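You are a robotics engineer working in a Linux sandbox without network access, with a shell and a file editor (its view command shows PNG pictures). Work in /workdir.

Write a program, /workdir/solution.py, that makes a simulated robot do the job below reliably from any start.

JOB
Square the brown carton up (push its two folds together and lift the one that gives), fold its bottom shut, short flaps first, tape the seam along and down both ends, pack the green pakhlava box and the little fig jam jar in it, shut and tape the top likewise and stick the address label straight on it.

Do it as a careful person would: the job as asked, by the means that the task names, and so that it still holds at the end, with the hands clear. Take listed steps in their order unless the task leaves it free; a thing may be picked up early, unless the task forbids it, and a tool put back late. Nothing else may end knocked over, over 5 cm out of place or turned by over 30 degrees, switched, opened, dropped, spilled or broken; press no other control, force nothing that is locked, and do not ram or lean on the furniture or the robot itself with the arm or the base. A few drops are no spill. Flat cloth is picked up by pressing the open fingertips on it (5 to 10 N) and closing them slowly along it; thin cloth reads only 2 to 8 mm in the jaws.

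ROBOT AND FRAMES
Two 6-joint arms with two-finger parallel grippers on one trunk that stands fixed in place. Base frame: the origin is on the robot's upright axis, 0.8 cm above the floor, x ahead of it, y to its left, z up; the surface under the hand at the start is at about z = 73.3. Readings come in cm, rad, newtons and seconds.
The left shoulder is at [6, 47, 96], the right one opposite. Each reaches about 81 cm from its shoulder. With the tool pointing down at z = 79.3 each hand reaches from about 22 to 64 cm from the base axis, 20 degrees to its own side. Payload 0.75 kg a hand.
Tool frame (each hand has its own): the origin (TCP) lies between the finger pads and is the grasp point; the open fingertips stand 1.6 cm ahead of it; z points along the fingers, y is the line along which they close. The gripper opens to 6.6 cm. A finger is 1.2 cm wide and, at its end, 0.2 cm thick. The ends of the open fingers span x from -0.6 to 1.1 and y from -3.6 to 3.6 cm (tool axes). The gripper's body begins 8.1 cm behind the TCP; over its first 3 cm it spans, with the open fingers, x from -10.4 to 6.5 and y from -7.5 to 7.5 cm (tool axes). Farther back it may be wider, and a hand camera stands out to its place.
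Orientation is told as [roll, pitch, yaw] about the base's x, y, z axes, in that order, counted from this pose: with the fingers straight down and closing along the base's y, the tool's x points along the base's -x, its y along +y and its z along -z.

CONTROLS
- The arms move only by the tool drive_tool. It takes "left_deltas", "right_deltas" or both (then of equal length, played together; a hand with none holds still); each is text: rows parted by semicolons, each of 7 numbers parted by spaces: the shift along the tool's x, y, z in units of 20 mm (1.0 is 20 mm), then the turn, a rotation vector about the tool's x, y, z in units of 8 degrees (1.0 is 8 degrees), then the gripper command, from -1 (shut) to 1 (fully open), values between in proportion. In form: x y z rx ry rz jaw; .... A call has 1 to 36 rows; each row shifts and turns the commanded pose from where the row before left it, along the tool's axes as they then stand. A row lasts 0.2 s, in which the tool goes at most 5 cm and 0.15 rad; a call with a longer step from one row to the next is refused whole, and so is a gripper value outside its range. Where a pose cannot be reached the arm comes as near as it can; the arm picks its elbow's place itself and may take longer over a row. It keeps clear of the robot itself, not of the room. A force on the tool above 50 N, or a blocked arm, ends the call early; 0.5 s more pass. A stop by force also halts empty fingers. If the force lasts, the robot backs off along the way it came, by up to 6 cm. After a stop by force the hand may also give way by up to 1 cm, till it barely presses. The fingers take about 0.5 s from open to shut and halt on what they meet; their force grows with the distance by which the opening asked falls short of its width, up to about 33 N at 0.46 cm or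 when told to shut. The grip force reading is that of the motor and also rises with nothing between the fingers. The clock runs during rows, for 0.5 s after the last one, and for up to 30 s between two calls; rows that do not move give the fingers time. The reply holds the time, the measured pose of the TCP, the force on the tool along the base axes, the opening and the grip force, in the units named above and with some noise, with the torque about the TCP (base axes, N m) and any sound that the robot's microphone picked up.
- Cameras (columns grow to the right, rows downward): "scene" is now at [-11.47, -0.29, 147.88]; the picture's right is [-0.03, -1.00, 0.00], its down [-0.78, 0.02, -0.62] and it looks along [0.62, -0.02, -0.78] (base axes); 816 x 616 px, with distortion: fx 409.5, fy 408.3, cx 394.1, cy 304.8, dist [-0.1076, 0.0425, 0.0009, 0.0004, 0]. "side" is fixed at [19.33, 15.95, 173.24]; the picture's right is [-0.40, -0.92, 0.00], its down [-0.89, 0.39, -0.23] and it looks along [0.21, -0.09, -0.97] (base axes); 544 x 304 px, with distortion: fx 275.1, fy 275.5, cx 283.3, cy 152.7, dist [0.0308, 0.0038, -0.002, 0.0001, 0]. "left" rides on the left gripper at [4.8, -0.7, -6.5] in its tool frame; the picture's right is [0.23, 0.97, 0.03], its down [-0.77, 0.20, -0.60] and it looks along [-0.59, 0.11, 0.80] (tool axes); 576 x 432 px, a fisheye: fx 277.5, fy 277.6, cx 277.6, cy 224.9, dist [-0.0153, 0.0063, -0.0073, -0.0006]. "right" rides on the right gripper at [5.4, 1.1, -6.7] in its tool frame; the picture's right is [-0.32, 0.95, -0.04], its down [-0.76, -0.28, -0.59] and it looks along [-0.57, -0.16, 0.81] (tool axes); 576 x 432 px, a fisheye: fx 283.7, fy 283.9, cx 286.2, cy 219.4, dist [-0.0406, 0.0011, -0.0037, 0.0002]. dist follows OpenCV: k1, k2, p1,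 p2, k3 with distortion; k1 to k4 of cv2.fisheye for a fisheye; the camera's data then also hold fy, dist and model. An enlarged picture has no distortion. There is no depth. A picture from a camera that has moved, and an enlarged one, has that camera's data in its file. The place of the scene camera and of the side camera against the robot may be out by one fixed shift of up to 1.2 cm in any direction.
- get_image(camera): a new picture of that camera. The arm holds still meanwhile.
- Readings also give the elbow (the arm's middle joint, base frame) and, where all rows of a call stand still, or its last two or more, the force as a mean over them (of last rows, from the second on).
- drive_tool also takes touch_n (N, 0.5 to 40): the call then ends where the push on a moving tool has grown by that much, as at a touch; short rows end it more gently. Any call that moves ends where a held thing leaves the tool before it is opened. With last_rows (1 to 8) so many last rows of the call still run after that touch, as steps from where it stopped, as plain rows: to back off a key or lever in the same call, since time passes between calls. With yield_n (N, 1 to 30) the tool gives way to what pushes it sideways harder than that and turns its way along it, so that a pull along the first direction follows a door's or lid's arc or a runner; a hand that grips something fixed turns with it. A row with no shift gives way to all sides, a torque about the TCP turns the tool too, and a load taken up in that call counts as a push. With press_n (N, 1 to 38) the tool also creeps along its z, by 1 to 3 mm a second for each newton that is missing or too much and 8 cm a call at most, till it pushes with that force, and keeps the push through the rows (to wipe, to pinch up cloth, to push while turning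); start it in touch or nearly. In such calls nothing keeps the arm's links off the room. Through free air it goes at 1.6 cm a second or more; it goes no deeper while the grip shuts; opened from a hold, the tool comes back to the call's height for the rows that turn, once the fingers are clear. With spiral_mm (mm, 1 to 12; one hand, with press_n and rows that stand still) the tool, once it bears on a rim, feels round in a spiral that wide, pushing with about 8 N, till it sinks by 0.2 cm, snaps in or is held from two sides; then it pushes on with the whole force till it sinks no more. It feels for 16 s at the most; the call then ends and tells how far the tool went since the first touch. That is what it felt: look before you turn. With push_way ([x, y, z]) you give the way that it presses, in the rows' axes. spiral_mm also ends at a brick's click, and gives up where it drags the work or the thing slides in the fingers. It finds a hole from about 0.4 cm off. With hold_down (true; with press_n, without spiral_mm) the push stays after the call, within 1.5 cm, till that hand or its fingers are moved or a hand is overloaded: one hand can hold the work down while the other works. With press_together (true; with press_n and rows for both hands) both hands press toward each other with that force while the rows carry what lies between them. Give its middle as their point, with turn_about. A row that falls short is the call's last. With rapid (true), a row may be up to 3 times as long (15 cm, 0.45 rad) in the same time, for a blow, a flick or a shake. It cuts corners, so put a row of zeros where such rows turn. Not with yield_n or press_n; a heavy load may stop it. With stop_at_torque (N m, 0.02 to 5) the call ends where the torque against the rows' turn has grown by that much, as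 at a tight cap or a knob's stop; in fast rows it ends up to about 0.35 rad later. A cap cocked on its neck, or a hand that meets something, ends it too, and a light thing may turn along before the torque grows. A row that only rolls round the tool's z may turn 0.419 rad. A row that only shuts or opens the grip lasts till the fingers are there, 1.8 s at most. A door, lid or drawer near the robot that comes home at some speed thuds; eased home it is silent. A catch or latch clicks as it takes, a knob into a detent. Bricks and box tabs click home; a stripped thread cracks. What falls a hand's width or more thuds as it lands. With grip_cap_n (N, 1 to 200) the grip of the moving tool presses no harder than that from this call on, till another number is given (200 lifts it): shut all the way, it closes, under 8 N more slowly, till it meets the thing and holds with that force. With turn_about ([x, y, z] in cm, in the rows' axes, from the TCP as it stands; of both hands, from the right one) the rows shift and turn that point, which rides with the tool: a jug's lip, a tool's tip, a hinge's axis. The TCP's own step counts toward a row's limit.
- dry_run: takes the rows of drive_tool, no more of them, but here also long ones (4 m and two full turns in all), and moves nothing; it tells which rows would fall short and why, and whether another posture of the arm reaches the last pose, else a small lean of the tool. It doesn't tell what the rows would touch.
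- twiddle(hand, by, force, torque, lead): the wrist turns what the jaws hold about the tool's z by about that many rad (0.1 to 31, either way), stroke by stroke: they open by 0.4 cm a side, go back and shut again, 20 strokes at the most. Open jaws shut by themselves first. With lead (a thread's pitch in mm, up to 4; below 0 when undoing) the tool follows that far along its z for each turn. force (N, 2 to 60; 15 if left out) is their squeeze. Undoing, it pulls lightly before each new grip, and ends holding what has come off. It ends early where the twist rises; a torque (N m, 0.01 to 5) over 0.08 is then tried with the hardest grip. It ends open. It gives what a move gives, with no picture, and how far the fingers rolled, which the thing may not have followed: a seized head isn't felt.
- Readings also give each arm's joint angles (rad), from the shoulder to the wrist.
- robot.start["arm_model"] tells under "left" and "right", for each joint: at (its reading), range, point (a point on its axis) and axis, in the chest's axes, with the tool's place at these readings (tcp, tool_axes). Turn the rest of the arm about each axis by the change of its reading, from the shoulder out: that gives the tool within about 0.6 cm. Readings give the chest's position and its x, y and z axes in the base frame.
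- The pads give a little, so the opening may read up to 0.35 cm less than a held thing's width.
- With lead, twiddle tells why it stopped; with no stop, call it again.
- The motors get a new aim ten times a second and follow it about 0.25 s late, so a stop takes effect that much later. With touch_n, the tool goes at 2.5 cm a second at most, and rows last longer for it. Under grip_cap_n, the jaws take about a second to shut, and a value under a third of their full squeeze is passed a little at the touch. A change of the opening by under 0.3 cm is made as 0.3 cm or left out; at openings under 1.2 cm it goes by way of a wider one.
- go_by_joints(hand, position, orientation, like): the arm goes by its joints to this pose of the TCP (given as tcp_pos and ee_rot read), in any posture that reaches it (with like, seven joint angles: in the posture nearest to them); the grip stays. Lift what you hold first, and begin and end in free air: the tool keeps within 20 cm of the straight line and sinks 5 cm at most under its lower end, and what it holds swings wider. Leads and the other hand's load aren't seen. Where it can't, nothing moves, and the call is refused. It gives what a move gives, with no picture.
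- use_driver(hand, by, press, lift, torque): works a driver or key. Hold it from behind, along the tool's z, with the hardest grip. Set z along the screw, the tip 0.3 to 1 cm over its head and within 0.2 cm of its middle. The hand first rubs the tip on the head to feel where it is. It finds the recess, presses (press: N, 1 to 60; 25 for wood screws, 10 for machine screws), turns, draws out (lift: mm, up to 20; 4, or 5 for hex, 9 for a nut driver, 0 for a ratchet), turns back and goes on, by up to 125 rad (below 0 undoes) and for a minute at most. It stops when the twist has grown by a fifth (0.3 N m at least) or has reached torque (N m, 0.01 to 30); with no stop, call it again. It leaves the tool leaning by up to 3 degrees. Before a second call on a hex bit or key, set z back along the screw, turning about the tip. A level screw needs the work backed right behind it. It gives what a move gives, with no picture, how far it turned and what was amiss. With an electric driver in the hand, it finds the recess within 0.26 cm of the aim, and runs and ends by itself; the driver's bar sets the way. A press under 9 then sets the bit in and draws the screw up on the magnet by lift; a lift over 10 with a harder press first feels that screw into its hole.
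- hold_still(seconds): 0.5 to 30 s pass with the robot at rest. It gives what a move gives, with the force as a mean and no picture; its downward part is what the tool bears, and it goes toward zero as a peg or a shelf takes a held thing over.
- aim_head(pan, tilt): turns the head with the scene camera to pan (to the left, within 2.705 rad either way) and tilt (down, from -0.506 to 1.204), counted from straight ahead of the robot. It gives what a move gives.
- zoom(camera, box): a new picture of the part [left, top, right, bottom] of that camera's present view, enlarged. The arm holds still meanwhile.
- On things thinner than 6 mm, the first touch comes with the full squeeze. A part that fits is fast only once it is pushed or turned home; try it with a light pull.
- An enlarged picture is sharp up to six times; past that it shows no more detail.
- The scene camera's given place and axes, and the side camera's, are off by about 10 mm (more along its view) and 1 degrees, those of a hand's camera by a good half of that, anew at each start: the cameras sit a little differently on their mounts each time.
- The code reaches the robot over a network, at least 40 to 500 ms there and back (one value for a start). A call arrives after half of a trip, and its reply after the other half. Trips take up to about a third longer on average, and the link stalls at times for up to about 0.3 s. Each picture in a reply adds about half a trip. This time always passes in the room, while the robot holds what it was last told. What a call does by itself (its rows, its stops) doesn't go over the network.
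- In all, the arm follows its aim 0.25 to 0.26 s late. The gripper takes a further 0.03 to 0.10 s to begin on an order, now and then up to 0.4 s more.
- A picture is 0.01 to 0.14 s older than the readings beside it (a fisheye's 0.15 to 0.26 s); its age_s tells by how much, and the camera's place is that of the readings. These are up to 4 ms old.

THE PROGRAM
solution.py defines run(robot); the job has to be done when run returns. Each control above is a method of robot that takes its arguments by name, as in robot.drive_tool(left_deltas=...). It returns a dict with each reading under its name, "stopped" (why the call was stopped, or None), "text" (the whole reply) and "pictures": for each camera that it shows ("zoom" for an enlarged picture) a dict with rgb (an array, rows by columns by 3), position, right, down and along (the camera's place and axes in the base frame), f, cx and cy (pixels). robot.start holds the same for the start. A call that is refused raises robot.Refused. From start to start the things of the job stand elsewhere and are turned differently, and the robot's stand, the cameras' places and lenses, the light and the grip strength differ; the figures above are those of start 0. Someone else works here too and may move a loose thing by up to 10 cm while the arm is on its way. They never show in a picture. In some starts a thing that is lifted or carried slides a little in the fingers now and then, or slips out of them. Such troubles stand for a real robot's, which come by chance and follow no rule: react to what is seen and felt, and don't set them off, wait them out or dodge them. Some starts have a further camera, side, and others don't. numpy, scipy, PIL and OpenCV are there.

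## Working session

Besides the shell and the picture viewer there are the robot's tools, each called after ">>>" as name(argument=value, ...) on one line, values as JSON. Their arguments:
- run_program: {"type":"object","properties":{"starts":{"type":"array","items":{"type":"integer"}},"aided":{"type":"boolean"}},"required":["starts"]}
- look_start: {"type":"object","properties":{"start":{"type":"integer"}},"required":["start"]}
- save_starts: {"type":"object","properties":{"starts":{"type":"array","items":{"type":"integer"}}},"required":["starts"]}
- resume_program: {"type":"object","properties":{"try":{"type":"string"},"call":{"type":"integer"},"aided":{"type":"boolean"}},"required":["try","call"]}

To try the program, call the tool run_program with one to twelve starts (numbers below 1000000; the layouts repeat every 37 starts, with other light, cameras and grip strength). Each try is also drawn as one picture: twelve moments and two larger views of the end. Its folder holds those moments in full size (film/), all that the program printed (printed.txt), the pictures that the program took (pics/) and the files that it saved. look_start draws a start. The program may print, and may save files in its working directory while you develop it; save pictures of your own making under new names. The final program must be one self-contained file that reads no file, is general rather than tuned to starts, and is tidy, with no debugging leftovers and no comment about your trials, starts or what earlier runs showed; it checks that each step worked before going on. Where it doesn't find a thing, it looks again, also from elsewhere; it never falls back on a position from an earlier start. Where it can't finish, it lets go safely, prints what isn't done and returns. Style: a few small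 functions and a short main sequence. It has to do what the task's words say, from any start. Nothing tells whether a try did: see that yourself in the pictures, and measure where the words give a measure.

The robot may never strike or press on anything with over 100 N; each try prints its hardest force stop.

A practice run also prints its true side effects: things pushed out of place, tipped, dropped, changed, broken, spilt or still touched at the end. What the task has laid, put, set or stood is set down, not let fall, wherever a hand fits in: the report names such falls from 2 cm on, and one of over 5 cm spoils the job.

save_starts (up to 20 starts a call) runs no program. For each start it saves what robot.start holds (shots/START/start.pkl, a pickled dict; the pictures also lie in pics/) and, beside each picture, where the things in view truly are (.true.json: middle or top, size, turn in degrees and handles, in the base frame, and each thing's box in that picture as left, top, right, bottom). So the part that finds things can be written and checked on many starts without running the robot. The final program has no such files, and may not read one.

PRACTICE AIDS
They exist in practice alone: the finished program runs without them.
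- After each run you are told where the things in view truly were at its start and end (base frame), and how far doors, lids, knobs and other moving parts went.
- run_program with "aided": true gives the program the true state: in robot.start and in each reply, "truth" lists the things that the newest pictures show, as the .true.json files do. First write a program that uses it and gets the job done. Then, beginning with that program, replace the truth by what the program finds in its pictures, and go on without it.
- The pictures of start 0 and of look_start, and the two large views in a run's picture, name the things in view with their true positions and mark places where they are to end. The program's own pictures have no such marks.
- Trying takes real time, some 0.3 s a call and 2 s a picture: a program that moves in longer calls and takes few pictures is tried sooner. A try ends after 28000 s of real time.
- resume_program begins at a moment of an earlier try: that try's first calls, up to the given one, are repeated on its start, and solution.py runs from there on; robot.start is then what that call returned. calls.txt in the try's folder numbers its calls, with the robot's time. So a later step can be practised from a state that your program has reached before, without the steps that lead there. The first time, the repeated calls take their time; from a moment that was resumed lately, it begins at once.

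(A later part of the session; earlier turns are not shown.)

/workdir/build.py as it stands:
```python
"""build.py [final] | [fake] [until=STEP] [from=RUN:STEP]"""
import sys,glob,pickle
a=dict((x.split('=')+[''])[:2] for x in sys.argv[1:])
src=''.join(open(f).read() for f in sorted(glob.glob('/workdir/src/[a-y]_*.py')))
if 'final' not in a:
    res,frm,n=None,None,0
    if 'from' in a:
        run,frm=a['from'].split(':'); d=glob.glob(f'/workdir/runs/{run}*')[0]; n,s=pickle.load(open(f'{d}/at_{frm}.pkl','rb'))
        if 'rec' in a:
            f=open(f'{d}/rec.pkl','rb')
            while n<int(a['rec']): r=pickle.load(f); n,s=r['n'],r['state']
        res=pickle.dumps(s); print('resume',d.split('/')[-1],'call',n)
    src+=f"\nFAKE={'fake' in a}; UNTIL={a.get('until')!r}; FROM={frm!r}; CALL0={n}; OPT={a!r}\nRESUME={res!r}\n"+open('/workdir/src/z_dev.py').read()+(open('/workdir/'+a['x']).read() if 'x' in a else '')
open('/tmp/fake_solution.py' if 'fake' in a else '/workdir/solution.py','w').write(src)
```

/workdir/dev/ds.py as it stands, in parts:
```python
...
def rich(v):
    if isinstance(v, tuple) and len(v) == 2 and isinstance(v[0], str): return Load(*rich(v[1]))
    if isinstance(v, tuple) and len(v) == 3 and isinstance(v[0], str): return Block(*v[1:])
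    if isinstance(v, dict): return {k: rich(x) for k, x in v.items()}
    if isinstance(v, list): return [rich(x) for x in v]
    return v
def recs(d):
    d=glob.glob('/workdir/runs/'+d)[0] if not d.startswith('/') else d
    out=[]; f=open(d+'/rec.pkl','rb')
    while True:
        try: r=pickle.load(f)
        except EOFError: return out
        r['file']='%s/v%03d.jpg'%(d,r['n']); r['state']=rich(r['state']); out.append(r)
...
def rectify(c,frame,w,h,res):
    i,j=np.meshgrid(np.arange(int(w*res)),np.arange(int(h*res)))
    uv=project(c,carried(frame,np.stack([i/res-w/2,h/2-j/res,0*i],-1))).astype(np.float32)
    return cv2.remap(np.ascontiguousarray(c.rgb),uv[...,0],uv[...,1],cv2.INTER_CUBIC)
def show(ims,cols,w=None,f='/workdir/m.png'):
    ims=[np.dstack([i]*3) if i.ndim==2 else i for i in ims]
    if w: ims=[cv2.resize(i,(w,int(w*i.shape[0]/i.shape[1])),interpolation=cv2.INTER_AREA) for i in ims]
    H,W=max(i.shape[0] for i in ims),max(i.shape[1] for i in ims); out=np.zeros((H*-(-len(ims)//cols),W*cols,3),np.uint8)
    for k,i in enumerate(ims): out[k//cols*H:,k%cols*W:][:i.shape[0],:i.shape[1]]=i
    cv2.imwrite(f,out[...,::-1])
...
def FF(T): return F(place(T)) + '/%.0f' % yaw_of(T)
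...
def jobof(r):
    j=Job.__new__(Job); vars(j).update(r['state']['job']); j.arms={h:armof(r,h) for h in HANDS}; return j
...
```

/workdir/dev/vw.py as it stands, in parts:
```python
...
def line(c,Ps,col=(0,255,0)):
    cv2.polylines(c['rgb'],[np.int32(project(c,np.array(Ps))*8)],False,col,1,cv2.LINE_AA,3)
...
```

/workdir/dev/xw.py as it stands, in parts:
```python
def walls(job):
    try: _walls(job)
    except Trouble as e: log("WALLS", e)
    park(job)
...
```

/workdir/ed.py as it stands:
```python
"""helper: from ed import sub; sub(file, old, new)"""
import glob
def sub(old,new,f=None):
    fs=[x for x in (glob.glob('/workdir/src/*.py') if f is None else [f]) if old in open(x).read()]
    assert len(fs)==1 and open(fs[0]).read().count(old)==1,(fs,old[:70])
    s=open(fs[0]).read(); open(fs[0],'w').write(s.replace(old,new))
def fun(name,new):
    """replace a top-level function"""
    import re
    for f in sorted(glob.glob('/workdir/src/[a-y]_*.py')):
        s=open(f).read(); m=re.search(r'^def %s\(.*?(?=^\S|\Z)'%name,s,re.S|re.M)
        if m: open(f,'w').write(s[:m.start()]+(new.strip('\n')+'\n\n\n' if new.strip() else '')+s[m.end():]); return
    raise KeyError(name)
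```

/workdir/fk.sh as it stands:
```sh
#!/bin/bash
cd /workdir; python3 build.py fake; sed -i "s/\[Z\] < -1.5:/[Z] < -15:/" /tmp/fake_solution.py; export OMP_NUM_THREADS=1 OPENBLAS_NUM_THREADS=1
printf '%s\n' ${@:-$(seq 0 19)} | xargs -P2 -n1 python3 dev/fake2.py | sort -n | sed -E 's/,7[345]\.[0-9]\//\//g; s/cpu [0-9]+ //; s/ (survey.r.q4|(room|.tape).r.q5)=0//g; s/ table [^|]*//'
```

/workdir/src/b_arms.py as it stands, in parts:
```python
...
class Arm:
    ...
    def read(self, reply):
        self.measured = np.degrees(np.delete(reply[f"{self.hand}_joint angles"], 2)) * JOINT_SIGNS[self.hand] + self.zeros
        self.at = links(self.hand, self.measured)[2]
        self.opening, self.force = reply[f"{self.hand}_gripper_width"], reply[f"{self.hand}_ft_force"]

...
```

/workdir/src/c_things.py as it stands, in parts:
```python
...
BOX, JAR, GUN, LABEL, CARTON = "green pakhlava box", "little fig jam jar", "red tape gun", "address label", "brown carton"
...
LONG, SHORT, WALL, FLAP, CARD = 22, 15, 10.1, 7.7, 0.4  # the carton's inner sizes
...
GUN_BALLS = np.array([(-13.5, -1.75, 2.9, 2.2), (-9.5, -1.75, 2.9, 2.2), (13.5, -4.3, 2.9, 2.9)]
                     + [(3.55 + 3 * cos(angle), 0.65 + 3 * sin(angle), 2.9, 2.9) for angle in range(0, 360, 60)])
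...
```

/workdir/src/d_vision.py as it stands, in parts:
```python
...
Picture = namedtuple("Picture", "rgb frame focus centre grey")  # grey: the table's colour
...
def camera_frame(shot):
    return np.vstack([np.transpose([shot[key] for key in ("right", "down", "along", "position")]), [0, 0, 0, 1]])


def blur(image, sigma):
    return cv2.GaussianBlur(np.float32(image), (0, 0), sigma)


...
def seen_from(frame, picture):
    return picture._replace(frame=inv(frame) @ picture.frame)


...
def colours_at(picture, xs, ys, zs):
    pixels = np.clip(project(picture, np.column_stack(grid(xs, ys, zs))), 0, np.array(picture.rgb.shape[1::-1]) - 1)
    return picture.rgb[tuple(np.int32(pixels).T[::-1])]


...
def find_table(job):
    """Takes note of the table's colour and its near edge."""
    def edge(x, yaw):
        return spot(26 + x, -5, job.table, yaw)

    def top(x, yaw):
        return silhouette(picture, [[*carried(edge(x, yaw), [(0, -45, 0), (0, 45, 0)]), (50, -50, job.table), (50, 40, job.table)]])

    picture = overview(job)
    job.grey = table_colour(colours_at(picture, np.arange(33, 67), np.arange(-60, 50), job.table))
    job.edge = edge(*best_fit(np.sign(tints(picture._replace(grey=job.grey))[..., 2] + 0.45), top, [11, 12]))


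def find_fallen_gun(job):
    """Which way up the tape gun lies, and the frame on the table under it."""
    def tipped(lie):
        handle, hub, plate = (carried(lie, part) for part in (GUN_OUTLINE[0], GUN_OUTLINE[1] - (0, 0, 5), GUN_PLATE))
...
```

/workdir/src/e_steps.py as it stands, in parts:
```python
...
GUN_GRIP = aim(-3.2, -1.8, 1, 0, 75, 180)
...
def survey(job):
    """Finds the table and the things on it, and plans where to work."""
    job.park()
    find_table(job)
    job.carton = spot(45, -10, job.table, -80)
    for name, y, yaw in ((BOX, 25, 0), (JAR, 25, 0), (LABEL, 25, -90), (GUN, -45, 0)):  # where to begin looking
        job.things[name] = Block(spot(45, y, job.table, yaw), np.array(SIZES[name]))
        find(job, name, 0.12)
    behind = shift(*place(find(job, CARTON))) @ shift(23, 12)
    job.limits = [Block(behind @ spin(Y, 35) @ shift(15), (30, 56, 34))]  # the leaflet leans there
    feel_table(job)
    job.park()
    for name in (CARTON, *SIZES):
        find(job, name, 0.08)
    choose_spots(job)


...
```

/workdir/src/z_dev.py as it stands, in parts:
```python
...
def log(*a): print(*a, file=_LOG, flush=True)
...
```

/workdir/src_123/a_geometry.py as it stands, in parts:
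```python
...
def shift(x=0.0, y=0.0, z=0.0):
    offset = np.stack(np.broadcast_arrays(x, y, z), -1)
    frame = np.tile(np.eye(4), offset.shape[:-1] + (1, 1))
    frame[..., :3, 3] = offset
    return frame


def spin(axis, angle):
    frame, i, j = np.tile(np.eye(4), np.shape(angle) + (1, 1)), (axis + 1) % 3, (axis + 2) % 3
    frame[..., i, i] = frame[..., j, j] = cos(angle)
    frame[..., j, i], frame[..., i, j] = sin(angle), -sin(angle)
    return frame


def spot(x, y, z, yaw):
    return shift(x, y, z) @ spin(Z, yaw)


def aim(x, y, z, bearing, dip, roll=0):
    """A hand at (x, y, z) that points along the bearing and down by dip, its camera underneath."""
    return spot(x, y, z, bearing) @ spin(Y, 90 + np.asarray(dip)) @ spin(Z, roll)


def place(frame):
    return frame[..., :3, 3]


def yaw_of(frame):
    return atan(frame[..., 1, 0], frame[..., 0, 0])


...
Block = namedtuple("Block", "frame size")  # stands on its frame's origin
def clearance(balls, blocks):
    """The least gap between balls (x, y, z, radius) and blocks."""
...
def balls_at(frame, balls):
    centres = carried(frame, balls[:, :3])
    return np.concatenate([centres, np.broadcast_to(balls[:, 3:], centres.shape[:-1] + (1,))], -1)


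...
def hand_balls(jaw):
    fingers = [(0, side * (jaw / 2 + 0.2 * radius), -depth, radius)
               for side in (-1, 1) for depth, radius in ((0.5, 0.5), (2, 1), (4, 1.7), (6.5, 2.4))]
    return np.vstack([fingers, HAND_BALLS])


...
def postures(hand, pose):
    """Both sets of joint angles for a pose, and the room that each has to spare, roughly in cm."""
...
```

View /workdir/m.png

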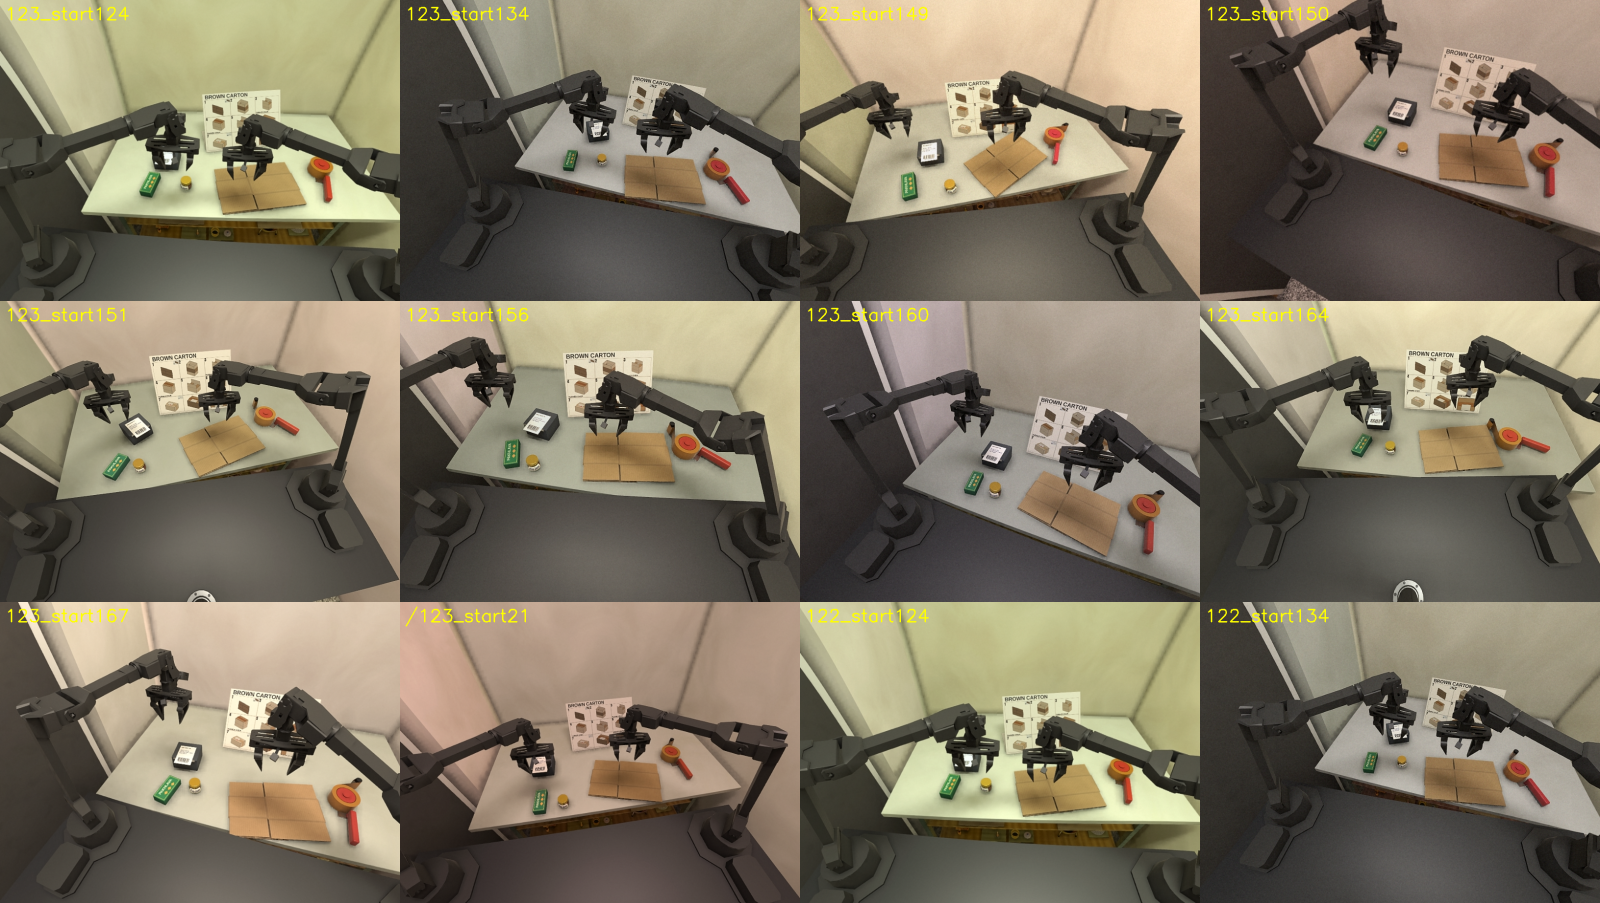

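```bash
cd /workdir && cat > /tmp/a.py <<'E'
import sys; sys.path.insert(0,'/workdir/dev')
from ds import *
import json
R=recs('124_start134'); r=R[0]; j=jobof(r)
frame=spot(50.8,-66.4,74.4,59)
for h,e in ((9,(2.1,2.9,0.3)),(1,(2.4,2.9,.7))):
    P=shift(*e)@frame@aim(-12,1.8,h,0,85,180); b=balls_at(inv(j.edge)@P,hand_balls(6.6)); k=(b[:,1]-b[:,3]).argmin(); print(FF(j.edge),k,b[k], postures(RIGHT,P)[0])
seen={}
for d in sorted(glob.glob('/workdir/runs/1[012]*_start*')):
    if os.path.exists(d+'/at_aside.pkl') and os.path.exists(d+'/at_ready.pkl'): seen[int(d.split('start')[-1])%37]=d
print(sorted(seen))
print(sorted(os.listdir(seen[23]+'/pics'))[:60])
pickle.dump(seen,open('/tmp/seen.pkl','wb'))
E
python3 /tmp/a.py; ls shots
```

```text
25.8,-5.0,74.0/-4 21 [ 19.7  -74.93  22.51   2.9 ] [[ -36.13   30.59   86.56    5.57   63.41   82.35]
 [ -36.13   30.59   86.56 -174.43  -63.41  -97.65]]
25.8,-5.0,74.0/-4 21 [ 20.   -74.91  14.91   2.9 ] [[ -35.92   38.8    88.41    6.21   53.38   81.35]
 [ -35.92   38.8    88.41 -173.79  -53.38  -98.65]]
[0, 1, 2, 3, 4, 5, 6, 7, 8, 11, 12, 13, 15, 16, 17, 18, 19, 20, 21, 22, 23, 24, 25]
['000_left.json', '000_left.png', '000_right.json', '000_right.png', '000_scene.json', '000_scene.png', '000_side.json', '000_side.png', '002_scene.json', '002_scene.png', '011_zoom.json', '011_zoom.png', '012_zoom.json', '012_zoom.png', '015_zoom.json', '015_zoom.png', '016_zoom.json', '016_zoom.png', '020_zoom.json', '020_zoom.png', '021_zoom.json', '021_zoom.png', '023_zoom.json', '023_zoom.png', '024_zoom.json', '024_zoom.png', '030_zoom.json', '030_zoom.png', '031_zoom.json', '031_zoom.png', '033_zoom.json', '033_zoom.png', '034_zoom.json', '034_zoom.png', '037_zoom.json', '037_zoom.png', '038_zoom.json', '038_zoom.png', '040_zoom.json', '040_zoom.png',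 '041_zoom.json', '041_zoom.png', '044_zoom.json', '044_zoom.png', '045_zoom.json', '045_zoom.png', '046_zoom.json', '046_zoom.png', '047_zoom.json', '047_zoom.png', '050_zoom.json', '050_zoom.png', '051_zoom.json', '051_zoom.png', '052_zoom.json', '052_zoom.png', '067_zoom.json', '067_zoom.png', '068_zoom.json', '068_zoom.png']
0
1
10
11
12
13
14
15
16
17
18
19
2
3
4
5
6
7
8
9
```

```bash
cd /workdir && cat > /tmp/a.py <<'E'
import sys; sys.path.insert(0,'/workdir/dev')
from ds import *
import json
seen=pickle.load(open('/tmp/seen.pkl','rb')); ims=[]; out={}
for L,d in sorted(seen.items()):
    n0,_=pickle.load(open(d+'/at_survey.pkl','rb')); n,s=pickle.load(open(d+'/at_aside.pkl','rb')); J=rich(s)['job']
    f=d+'/pics/%03d_zoom'%(min(int(x[:3]) for x in os.listdir(d+'/pics') if int(x[:3])>n0))
    c=json.load(open(f+'.json')); rgb=cv2.imread(f+'.png')[...,::-1].copy()
    if L==0: print(c)
    try: P=Picture(rgb,camera_frame(c)@J['mount'],c['f'],(c['cx'],c['cy']),J['grey'])
    except Exception as e: print(e); break
    out[L]=(P,J)
    im=rectify(P,J['edge']@spot(30,-65,0,-90),70,80,3.2)
    for y in (-60,-70,-80): u=int((35-65-y)*3.2); cv2.line(im,(u,0),(u,60),(255,0,0),1)
    cv2.putText(im,str(L),(5,250),0,.7,(255,255,0),2); ims.append(im)
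    print(L,FF(J['edge']),'carton',FF(inv(J['edge'])@J['carton']),'gun',FF(inv(J['edge'])@J['things'][GUN].frame))
pickle.dump({L:(tuple(P),plainJ) for L,(P,plainJ) in ((L,(P,{k:J[k] for k in ('edge','table','carton')})) for L,(P,J) in out.items())},open('/tmp/ov.pkl','wb'))
show(ims,8)
E
python3 /tmp/a.py
```

```text
{'position': [-11.51, -0.92, 147.87], 'right': [-0.0999, -0.995, 0.0], 'down': [-0.78, 0.0783, -0.6209], 'along': [0.6178, -0.062, -0.7839], 'f': 2117.3, 'cx': 447.1, 'cy': 247.4, 'age_s': 0.125}
0 25.9,-5.0,74.0/-1 carton 19.8,-9.1,-0.8/-80 gun 23.3,-35.8,-0.8/12
1 27.0,-5.0,74.0/5 carton 19.1,-13.3,-0.4/-62 gun 25.1,-42.4,-0.4/-30
2 26.4,-5.0,74.0/3 carton 17.9,-6.5,0.6/-77 gun 23.0,-33.4,0.6/-4
3 23.9,-5.0,74.0/4 carton 16.1,-15.3,0.1/-77 gun 24.3,-45.3,0.1/32
4 28.9,-5.0,74.0/3 carton 16.2,-8.2,-0.6/-81 gun 24.3,-42.5,-0.6/20
5 22.7,-5.0,74.0/1 carton 15.9,-6.7,0.4/-67 gun 22.7,-41.7,0.4/84
6 29.4,-5.0,74.0/7 carton 20.0,-9.7,-0.9/-86 gun 25.9,-42.6,-0.9/10
7 28.7,-5.0,74.0/0 carton 11.8,-5.2,-0.9/-83 gun 25.4,-37.3,-0.9/49
8 23.1,-5.0,74.0/-2 carton 17.2,-5.3,0.8/-86 gun 21.6,-33.8,0.8/56
11 30.1,-5.0,74.0/-5 carton 15.9,-10.2,-0.9/-97 gun 24.2,-36.8,-0.9/-35
12 23.6,-5.0,74.0/-0 carton 16.8,-1.3,0.3/-102 gun 21.9,-30.1,0.3/-7
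13 32.0,-5.0,74.0/1 carton 16.0,-15.8,1.0/-82 gun 22.6,-47.7,1.0/-16
15 26.3,-5.0,74.0/-0 carton 20.2,-11.9,-0.8/-78 gun 26.4,-38.5,-0.8/47
16 22.9,-5.0,74.0/-3 carton 15.0,-19.6,0.9/-83 gun 18.6,-47.4,0.9/65
17 22.0,-5.0,74.0/0 carton 17.1,-6.7,-0.1/-89 gun 22.6,-35.4,-0.1/-35
18 26.8,-5.0,74.0/7 carton 13.5,-10.9,-0.2/-100 gun 23.3,-42.0,-0.2/30
19 22.7,-5.0,74.0/1 carton 13.9,-4.4,-1.0/-78 gun 21.0,-31.3,-1.0/-5
20 23.0,-5.0,74.0/-3 carton 20.6,-11.8,-0.5/-69 gun 21.4,-37.3,-0.5/18
21 29.1,-5.0,74.0/1 carton 16.0,-17.9,0.0/-107 gun 24.5,-49.8,0.0/0
22 24.1,-5.0,74.0/2 carton 14.2,-1.6,0.2/-85 gun 23.1,-35.5,0.2/72
23 25.8,-5.0,74.0/-4 carton 13.0,-13.9,0.4/-82 gun 20.7,-42.6,0.4/26
24 25.9,-5.0,74.0/5 carton 13.3,-7.3,0.2/-90 gun 20.2,-41.9,0.2/-23
25 29.1,-5.0,74.0/1 carton 17.9,-6.4,0.5/-99 gun 23.5,-46.6,0.5/41
```

View /workdir/m.png

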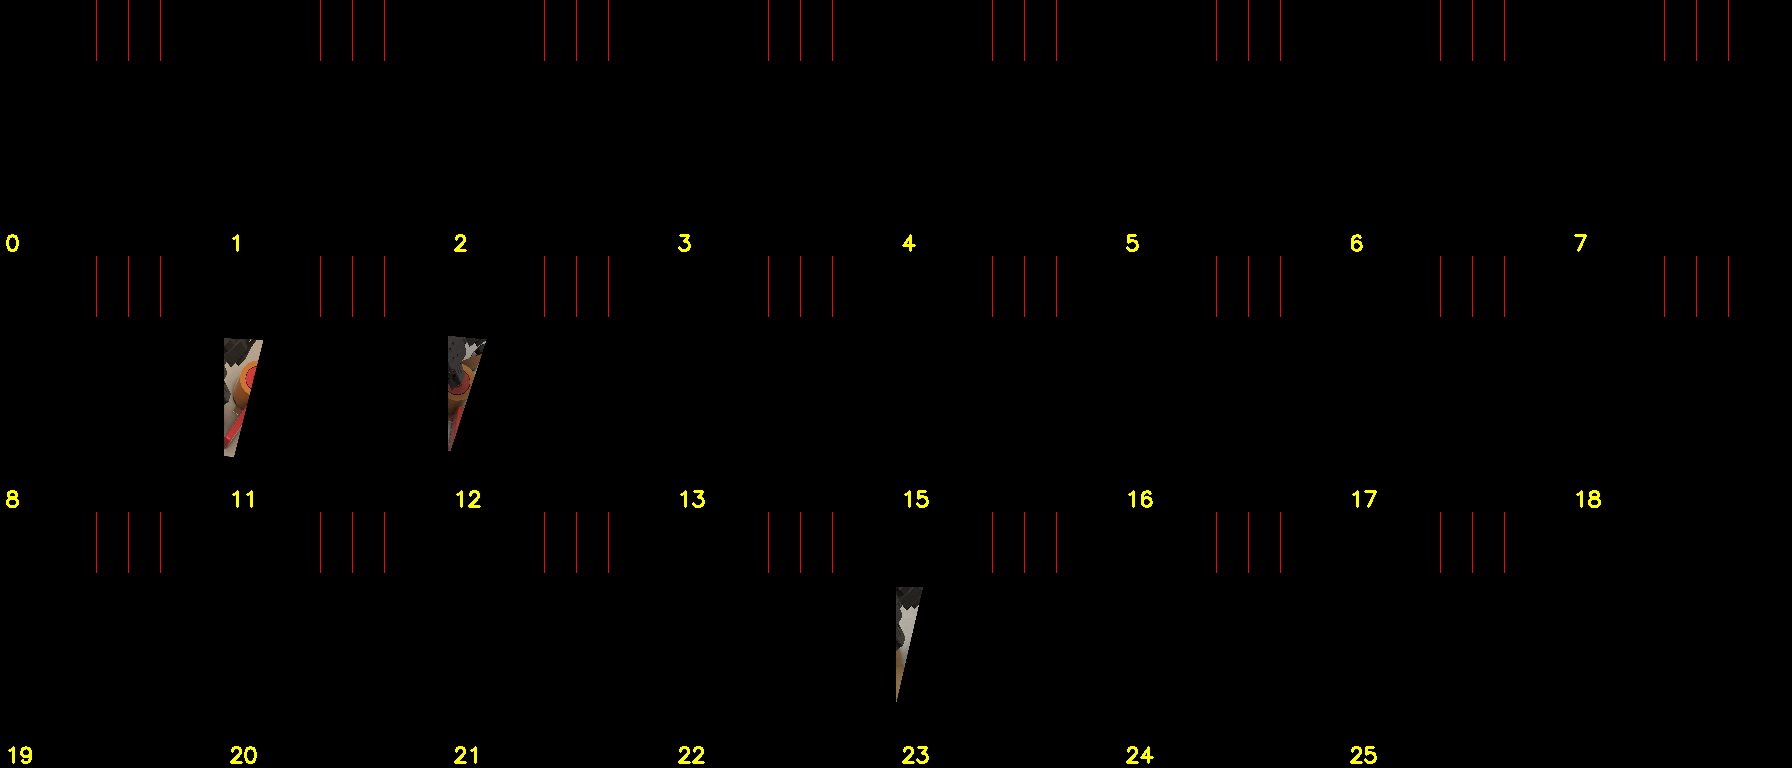

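```bash
cd /workdir && python3 - <<'E'
s=open('/tmp/a.py').read()
s=s.replace("f=d+'/pics/%03d_zoom'%(min(int(x[:3]) for x in os.listdir(d+'/pics') if int(x[:3])>n0))","f=next(x for x in sorted(glob.glob(d+'/pics/*_zoom.json')) if json.load(open(x))['f']<800)[:-5]").replace("    print(L,FF","    0 and print(L,FF")
open('/tmp/a.py','w').write(s)
E
python3 /tmp/a.py
```

```text
{'position': [-11.51, -0.92, 147.87], 'right': [-0.0999, -0.995, 0.0], 'down': [-0.78, 0.0783, -0.6209], 'along': [0.6178, -0.062, -0.7839], 'f': 491.0, 'cx': 384.9, 'cy': 312.4, 'age_s': 0.114}
```

View /workdir/m.png

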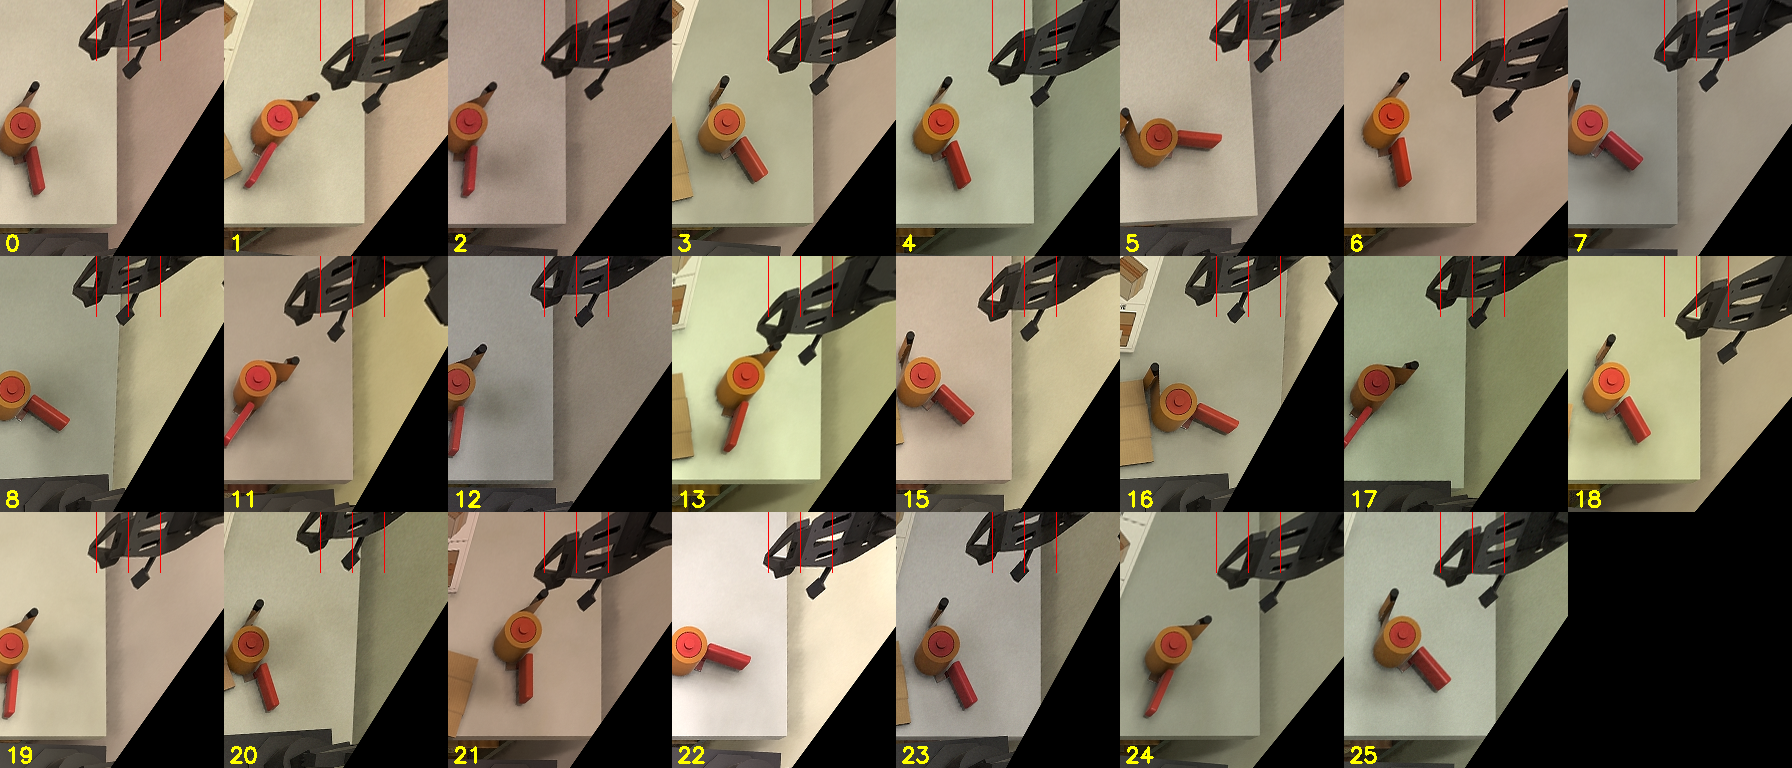

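```bash
cd /workdir
cat > /tmp/b.py <<'E'
import sys; sys.path.insert(0,'/workdir/dev')
from ds import *
ov=pickle.load(open('/tmp/ov.pkl','rb')); seen=pickle.load(open('/tmp/seen.pkl','rb')); walls={}
for L,(P,J) in ov.items():
    P=Picture(*P); P=seen_from(J['edge'],P._replace(rgb=blur(P.rgb,1)))
    ys=np.arange(-92,-54)
    lines=np.log([np.median(colours_at(P,range(10,45),y,0),0)+4 for y in ys]); g=norm(lines[2:]-lines[:-2],axis=1); k=g.argmax(); y=ys[1+k]
    other=np.delete(g,range(max(k-3,0),min(k+4,len(g)))).max()
    W=[Block(J['edge']@shift(30,y-13,-20),(200,20,120))]; walls[L]=tuple(W[0])
    txt=''
    f=seen[L]+'/at_square.pkl'
    if os.path.exists(f):
        G=rich(pickle.load(open(f,'rb'))[1])['job']['things'][GUN].frame; G0=rich(pickle.load(open(seen[L]+'/at_aside.pkl','rb'))[1])['job']['things'][GUN].frame
        txt='aside %.0f yaw %.0f hand %.1f gun %.1f'%(place(G0-G)[1],yaw_of(G),clearance(balls_at(G@GUN_GRIP@shift(z=-10),hand_balls(5.5)),W),clearance(balls_at(G,GUN_BALLS),W))
    print(L,y,'%.2f %.2f'%(g[k],other),txt)
pickle.dump(walls,open('/workdir/dev/walls.pkl','wb'))
E
python3 /tmp/b.py; cat fks.sh; cat dev/fake*.py | head -80
```

```text
0 -66 0.88 0.21 aside 12 yaw 10 hand 10.5 gun 14.9
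1 -74 0.58 0.17 aside 3 yaw -23 hand 27.2 gun 18.8
2 -67 0.64 0.16 aside 11 yaw 1 hand 16.2 gun 17.6
3 -74 0.52 0.18 aside 9 yaw 37 hand 8.9 gun 11.8
4 -73 0.87 0.21 aside 3 yaw 23 hand 18.6 gun 22.2
5 -72 0.72 0.19 aside 11 yaw 86 hand 2.2 gun 6.9
6 -71 0.61 0.20 aside 5 yaw 18 hand 15.7 gun 20.3
7 -64 0.41 0.21 aside 6 yaw 50 hand 6.5 gun 10.3
8 -66 0.28 0.22 aside 13 yaw 54 hand 3.5 gun 7.5
11 -70 0.45 0.22 aside 13 yaw -38 hand 19.7 gun 9.7
12 -63 0.73 0.23 aside 12 yaw -7 hand 15.9 gun 15.5
13 -76 0.88 0.21 aside 4 yaw -18 hand 21.6 gun 16.4
15 -66 0.43 0.20 aside 14 yaw 49 hand -1.0 gun 2.7
16 -81 0.23 0.14 aside 14 yaw 62 hand 3.3 gun 7.7
17 -68 0.86 0.20 aside 6 yaw -33 hand 26.1 gun 15.8
18 -71 0.72 0.17 aside 4 yaw 38 hand 14.4 gun 17.2
19 -63 0.67 0.21 aside 10 yaw -4 hand 15.7 gun 15.9
20 -71 0.96 0.21 aside 12 yaw 16 hand 13.2 gun 16.9
21 -57 1.45 0.73 aside 0 yaw 1 hand 0.9 gun 3.0
22 -66 0.42 0.19 aside 14 yaw 75 hand -0.7 gun 3.9
23 -75 0.95 0.21 aside 9 yaw 22 hand 13.6 gun 16.5
24 -73 0.58 0.20 aside 0 yaw -19 hand 28.6 gun 21.9
25 -77 0.81 0.18 aside 0 yaw 42 hand 17.7 gun 21.0
#!/bin/bash
/workdir/fk.sh "$@" | sed -E 's/ready.r.q4=0|lay.both.gap=-2.[0-9]|spread.r.q3=0|back.l.q3=0| edge [^|]*| pack [^ ]*|work //g; s/\.0//g; s/DONE [0-9]+ t=[0-9]+/OK/; s/ +/ /g; s/.*#//' | cut -c1-200
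"""python3 dev/fake.py START [truth.pkl]: runs solution.py on a kinematic stand-in (reach check only)."""
import sys,os,pickle,json,runpy,numpy as np
from scipy.spatial.transform import Rotation as Rot
os.makedirs('/tmp/fake',exist_ok=True); os.chdir('/tmp/fake')
M=runpy.run_path('/workdir/solution.py'); DOWN=np.diag([-1.,1,-1])
class Fake:
    class Refused(Exception): pass
    def __init__(s,n):
        s.start=pickle.load(open(f'/workdir/shots/{n}/start.pkl','rb'))
        s.start['truth']=json.load(open(f'/workdir/shots/{n}/pics/000_scene.true.json'))['things']+M.get('FAKE_EXTRA',[])
        if len(sys.argv)>2: s.start={**pickle.load(open('/workdir/'+sys.argv[2],'rb')),'pictures':s.start['pictures']}
        s.start['truth']=M.get('FAKE_EXTRA',[])+s.start['truth']
        s.r=dict(s.start); s.P={h:(np.array(s.r[h+'_tcp_pos']),Rot.from_euler('xyz',s.r[h+'_ee_rot']).as_matrix()@DOWN) for h in('left','right')}
    def drive_tool(s,left_deltas=None,right_deltas=None,**k):
        for h,d in(('left',left_deltas),('right',right_deltas)):
            if not d: continue
            p,R=s.P[h]; q=np.delete(s.r[h+'_joint angles'],2)
            for row in d.split(';'):
                a=np.array(row.split(),float); assert np.linalg.norm(a[:3])<=2.5 and np.linalg.norm(a[3:6])*8<8.6,row
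                p=p+R@a[:3]*2; R=R@Rot.from_rotvec(np.radians(a[3:6]*8)).as_matrix(); q=M['ik'](h,p,R,q)[0]
            s.P[h]=p,R; s.r.update({h+'_tcp_pos':list(p),h+'_ee_rot':list(Rot.from_matrix(R@DOWN).as_euler('xyz')),h+'_joint angles':list(np.insert(q,2,0)),h+'_gripper_width':3.3*(a[6]+1)})
        return dict(s.r)
    def go_by_joints(s,hand,position,orientation,like):
        h=hand; s.P[h]=np.array(position),Rot.from_euler('xyz',orientation).as_matrix()@DOWN
        s.r.update({h+'_tcp_pos':position,h+'_ee_rot':orientation,h+'_joint angles':like}); return dict(s.r)
    def get_image(s,camera): return s.zoom(camera,0)
    def zoom(s,camera,box): return {'pictures':{'zoom':s.start['pictures'][camera],**s.start['pictures']},'truth':s.start['truth']}
    def __getattr__(s,n): return lambda **k:dict(s.r)
try: M['run'](Fake(sys.argv[1])); print('fake ok')
except Exception as e:
    import traceback; print('FAKE FAILED',repr(e),[(f.lineno,f.name) for f in traceback.extract_tb(e.__traceback__)[1:]])
finally: os.system("grep -E 'UNREACH|fast|HIT' log.txt | head -8")
"""python3 dev/fake2.py START...: kinematic stand-in for /tmp/fake_solution.py"""
import sys,os,pickle,json,runpy,time,numpy as np
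from scipy.spatial.transform import Rotation as Rot
GUNS=json.load(open('/workdir/dev/guns.json'))
class Fake:
    class Refused(Exception): pass
    def __init__(s,n,M):
        seed=int(n); n=seed%20
        s.M=M; s.start=pickle.load(open(f'/workdir/shots/{n}/start.pkl','rb')); T={}
        for c in('left','right','side','scene'): T.update({x['name']:x for x in json.load(open(f'/workdir/shots/{n}/pics/000_{c}.true.json'))['things']})
        g=GUNS[str(n)]; T['red tape gun']=dict(name='red tape gun',centre=g[:2]+[77],yaw=g[2],tilt=0,size=[30.7,12.5,5.8])
        if seed>=100:
            g=np.random.default_rng(seed); names=['green pakhlava box','little fig jam jar','address label','brown carton','red tape gun']
            mean=np.mean([T[k]['centre'][:2] for k in names],0); d=np.array([44,5])+g.uniform(-1,1,2)*(6,8)-mean
            for k in names: T[k]['centre']=[*(T[k]['centre'][:2]+d+g.uniform(-1,1,2)),T[k]['centre'][2]]
            T['brown carton']['yaw']=g.uniform(-110,-55); T['red tape gun']['yaw']=g.uniform(-45,88); T['address label']['yaw']=g.uniform(-120,-55); T['green pakhlava box']['yaw']+=g.uniform(-15,15)
            print(seed,*['%.0f,%.0f/%.0f'%(*T[k]['centre'][:2],T[k]['yaw']) for k in names],end=' # ')
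        s.truth=list(T.values()); s.r={**s.start,'text':'heard: rip'}; s.A={h:M['Arm'](h,s.start) for h in('left','right')}
    def put(s,h):
        M=s.M;a=s.A[h]
        s.r.update({h+'_tcp_pos':list(a.sent[:3,3]),h+'_ee_rot':list(Rot.from_matrix((a.sent@M['spin'](1,180))[:3,:3]).as_euler('xyz')),h+'_joint angles':list(np.insert(np.radians(a.joints)*M['JOINT_SIGNS'][h],2,0))})
    def drive_tool(s,left_deltas=None,right_deltas=None,grip_cap_n=None):
        M=s.M
        for h,d in(('left',left_deltas),('right',right_deltas)):
            if not d: continue
            b=s.arms[h]; a=s.A[h]; a.sent=b.pose@M['shift'](z=-1.6); a.joints=b.joints; s.put(h); rows=d.split(';')
            if max(np.linalg.norm(np.array(r.split(),float)[3:6])*8 for r in rows[-1:])>8.45: M['log']('CLIPPED ROW')
            s.r[h+'_gripper_width']=max(b.jaw,{6:5.5,20:4.5}.get(grip_cap_n,2.2 if h=='right' else 0))
        s.r['clock']+=.2*len(rows)+.8
        return dict(s.r)
    def hold_still(s,seconds): s.r['clock']+=seconds; return dict(s.r)
    def get_image(s,camera): return s.zoom(camera,0)
    def zoom(s,camera,box): return {'pictures':{'zoom':s.start['pictures'][camera],**s.start['pictures']},'truth':s.truth}
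    def __getattr__(s,n): return lambda **k:dict(s.r)
for n in sys.argv[1:]:
    d=f'/tmp/fake/{n}'; os.makedirs(d,exist_ok=True); os.chdir(d); M={}; exec(compile(open('/tmp/fake_solution.py').read(),'sol','exec'),M)
    f=Fake(n,M); J=M['Job']; init=J.__init__; worst={}
    def hook(job,robot):
        init(job,robot); f.arms=job.arms; play=job.arms.play
        def spy(tracks,**k):
            for h,t in tracks.items():
                q=np.array([x[0] for x in t]); B=job.arms[h].balls(q,t[-1][1])
                for nm,bl in [(x[:5],job.blocks(x)) for x in job.things]+[('body',[M['PLATFORM'],*M['BODY']]),('limit',job.limits)]:
                    c=M['clearance'](B,bl).min() if bl and bl[0].size is not None else 9
                    st=M['_N'][2]
                    if c<.3 and (nm,st) not in(('green','box'),('littl','jar'),('littl','aside'),('addre','label'),('red t','btape'),('red t','room'),('red t','ttape')): worst[st,h[0],nm]=min(round(c,1),worst.get((st,h[0],nm),9))
                m=np.minimum(q-M['LOWEST'],M['HIGHEST']-q).min(0)
                if m.min()<.5: worst[M['_N'][2],h[0],'q%d'%m.argmin()]=0
```

```bash
cd /workdir && cat > /tmp/e.py <<'E'
from ed import *
sub('''    """Takes note of the table's colour and its near edge."""''','''    """Takes note of the table's colour, its near edge, and the wall just beyond its right edge."""''')
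sub('''top, [11, 12]))
''','''top, [11, 12]))
    ys = np.arange(-92, -52)
    strips = np.log([colours_at(seen_from(job.edge, picture), range(5, 50), y, 0) + 4 for y in ys])
    right = ys[np.percentile(norm(strips[3:] - strips[:-3], axis=2), 30, axis=1).argmax()]
    job.limits = [Block(job.edge @ shift(y=right - 11), (200, 20, 100))]
''')
sub('job.limits = [Block(behind @ spin(Y, 35) @ shift(15), (30, 56, 34))]  # the leaflet leans there','job.limits.append(Block(behind @ spin(Y, 35) @ shift(15), (30, 56, 34)))  # the leaflet leans there')
E
grep -n "limits" src/*.py | cut -c1-170; sed -n 50,75p dev/fake2.py; cat fk.sh
```

```text
src/c_things.py:47:        self.things, self.limits = {}, []
src/c_things.py:87:        room = [Block(shift(), (300, 300, self.table)), PLATFORM, *BODY, *self.limits]
src/e_steps.py:207:    job.limits = [Block(shift(), (300, 300, job.table + 10)), Block(shift(90), (62, 300, 115))]
src/e_steps.py:240:    job.limits = [Block(behind @ spin(Y, 35) @ shift(15), (30, 56, 34))]  # the leaflet leans there
            g=M['gap_between'](*S).min()
            if g<1: worst[M['_N'][2],'both','gap']=min(round(g,1),worst.get((M['_N'][2],'both','gap'),9))
            play(tracks,**k)
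        job.arms.play=spy
    J.__init__=hook; t=time.time(); M['run'](f)
    print(n,'cpu %.0f'%(time.time()-t),' | '.join(l.strip()[:260] for l in open('log.txt') if l.startswith(('FAILED','DONE','  work','CLIP'))),' '.join('%s.%s.%s=%g'%(*k,v) for k,v in worst.items()))
#!/bin/bash
cd /workdir; python3 build.py fake; sed -i "s/\[Z\] < -1.5:/[Z] < -15:/" /tmp/fake_solution.py; export OMP_NUM_THREADS=1 OPENBLAS_NUM_THREADS=1
printf '%s\n' ${@:-$(seq 0 19)} | xargs -P2 -n1 python3 dev/fake2.py | sort -n | sed -E 's/,7[345]\.[0-9]\//\//g; s/cpu [0-9]+ //; s/ (survey.r.q4|(room|.tape).r.q5)=0//g; s/ table [^|]*//'
```

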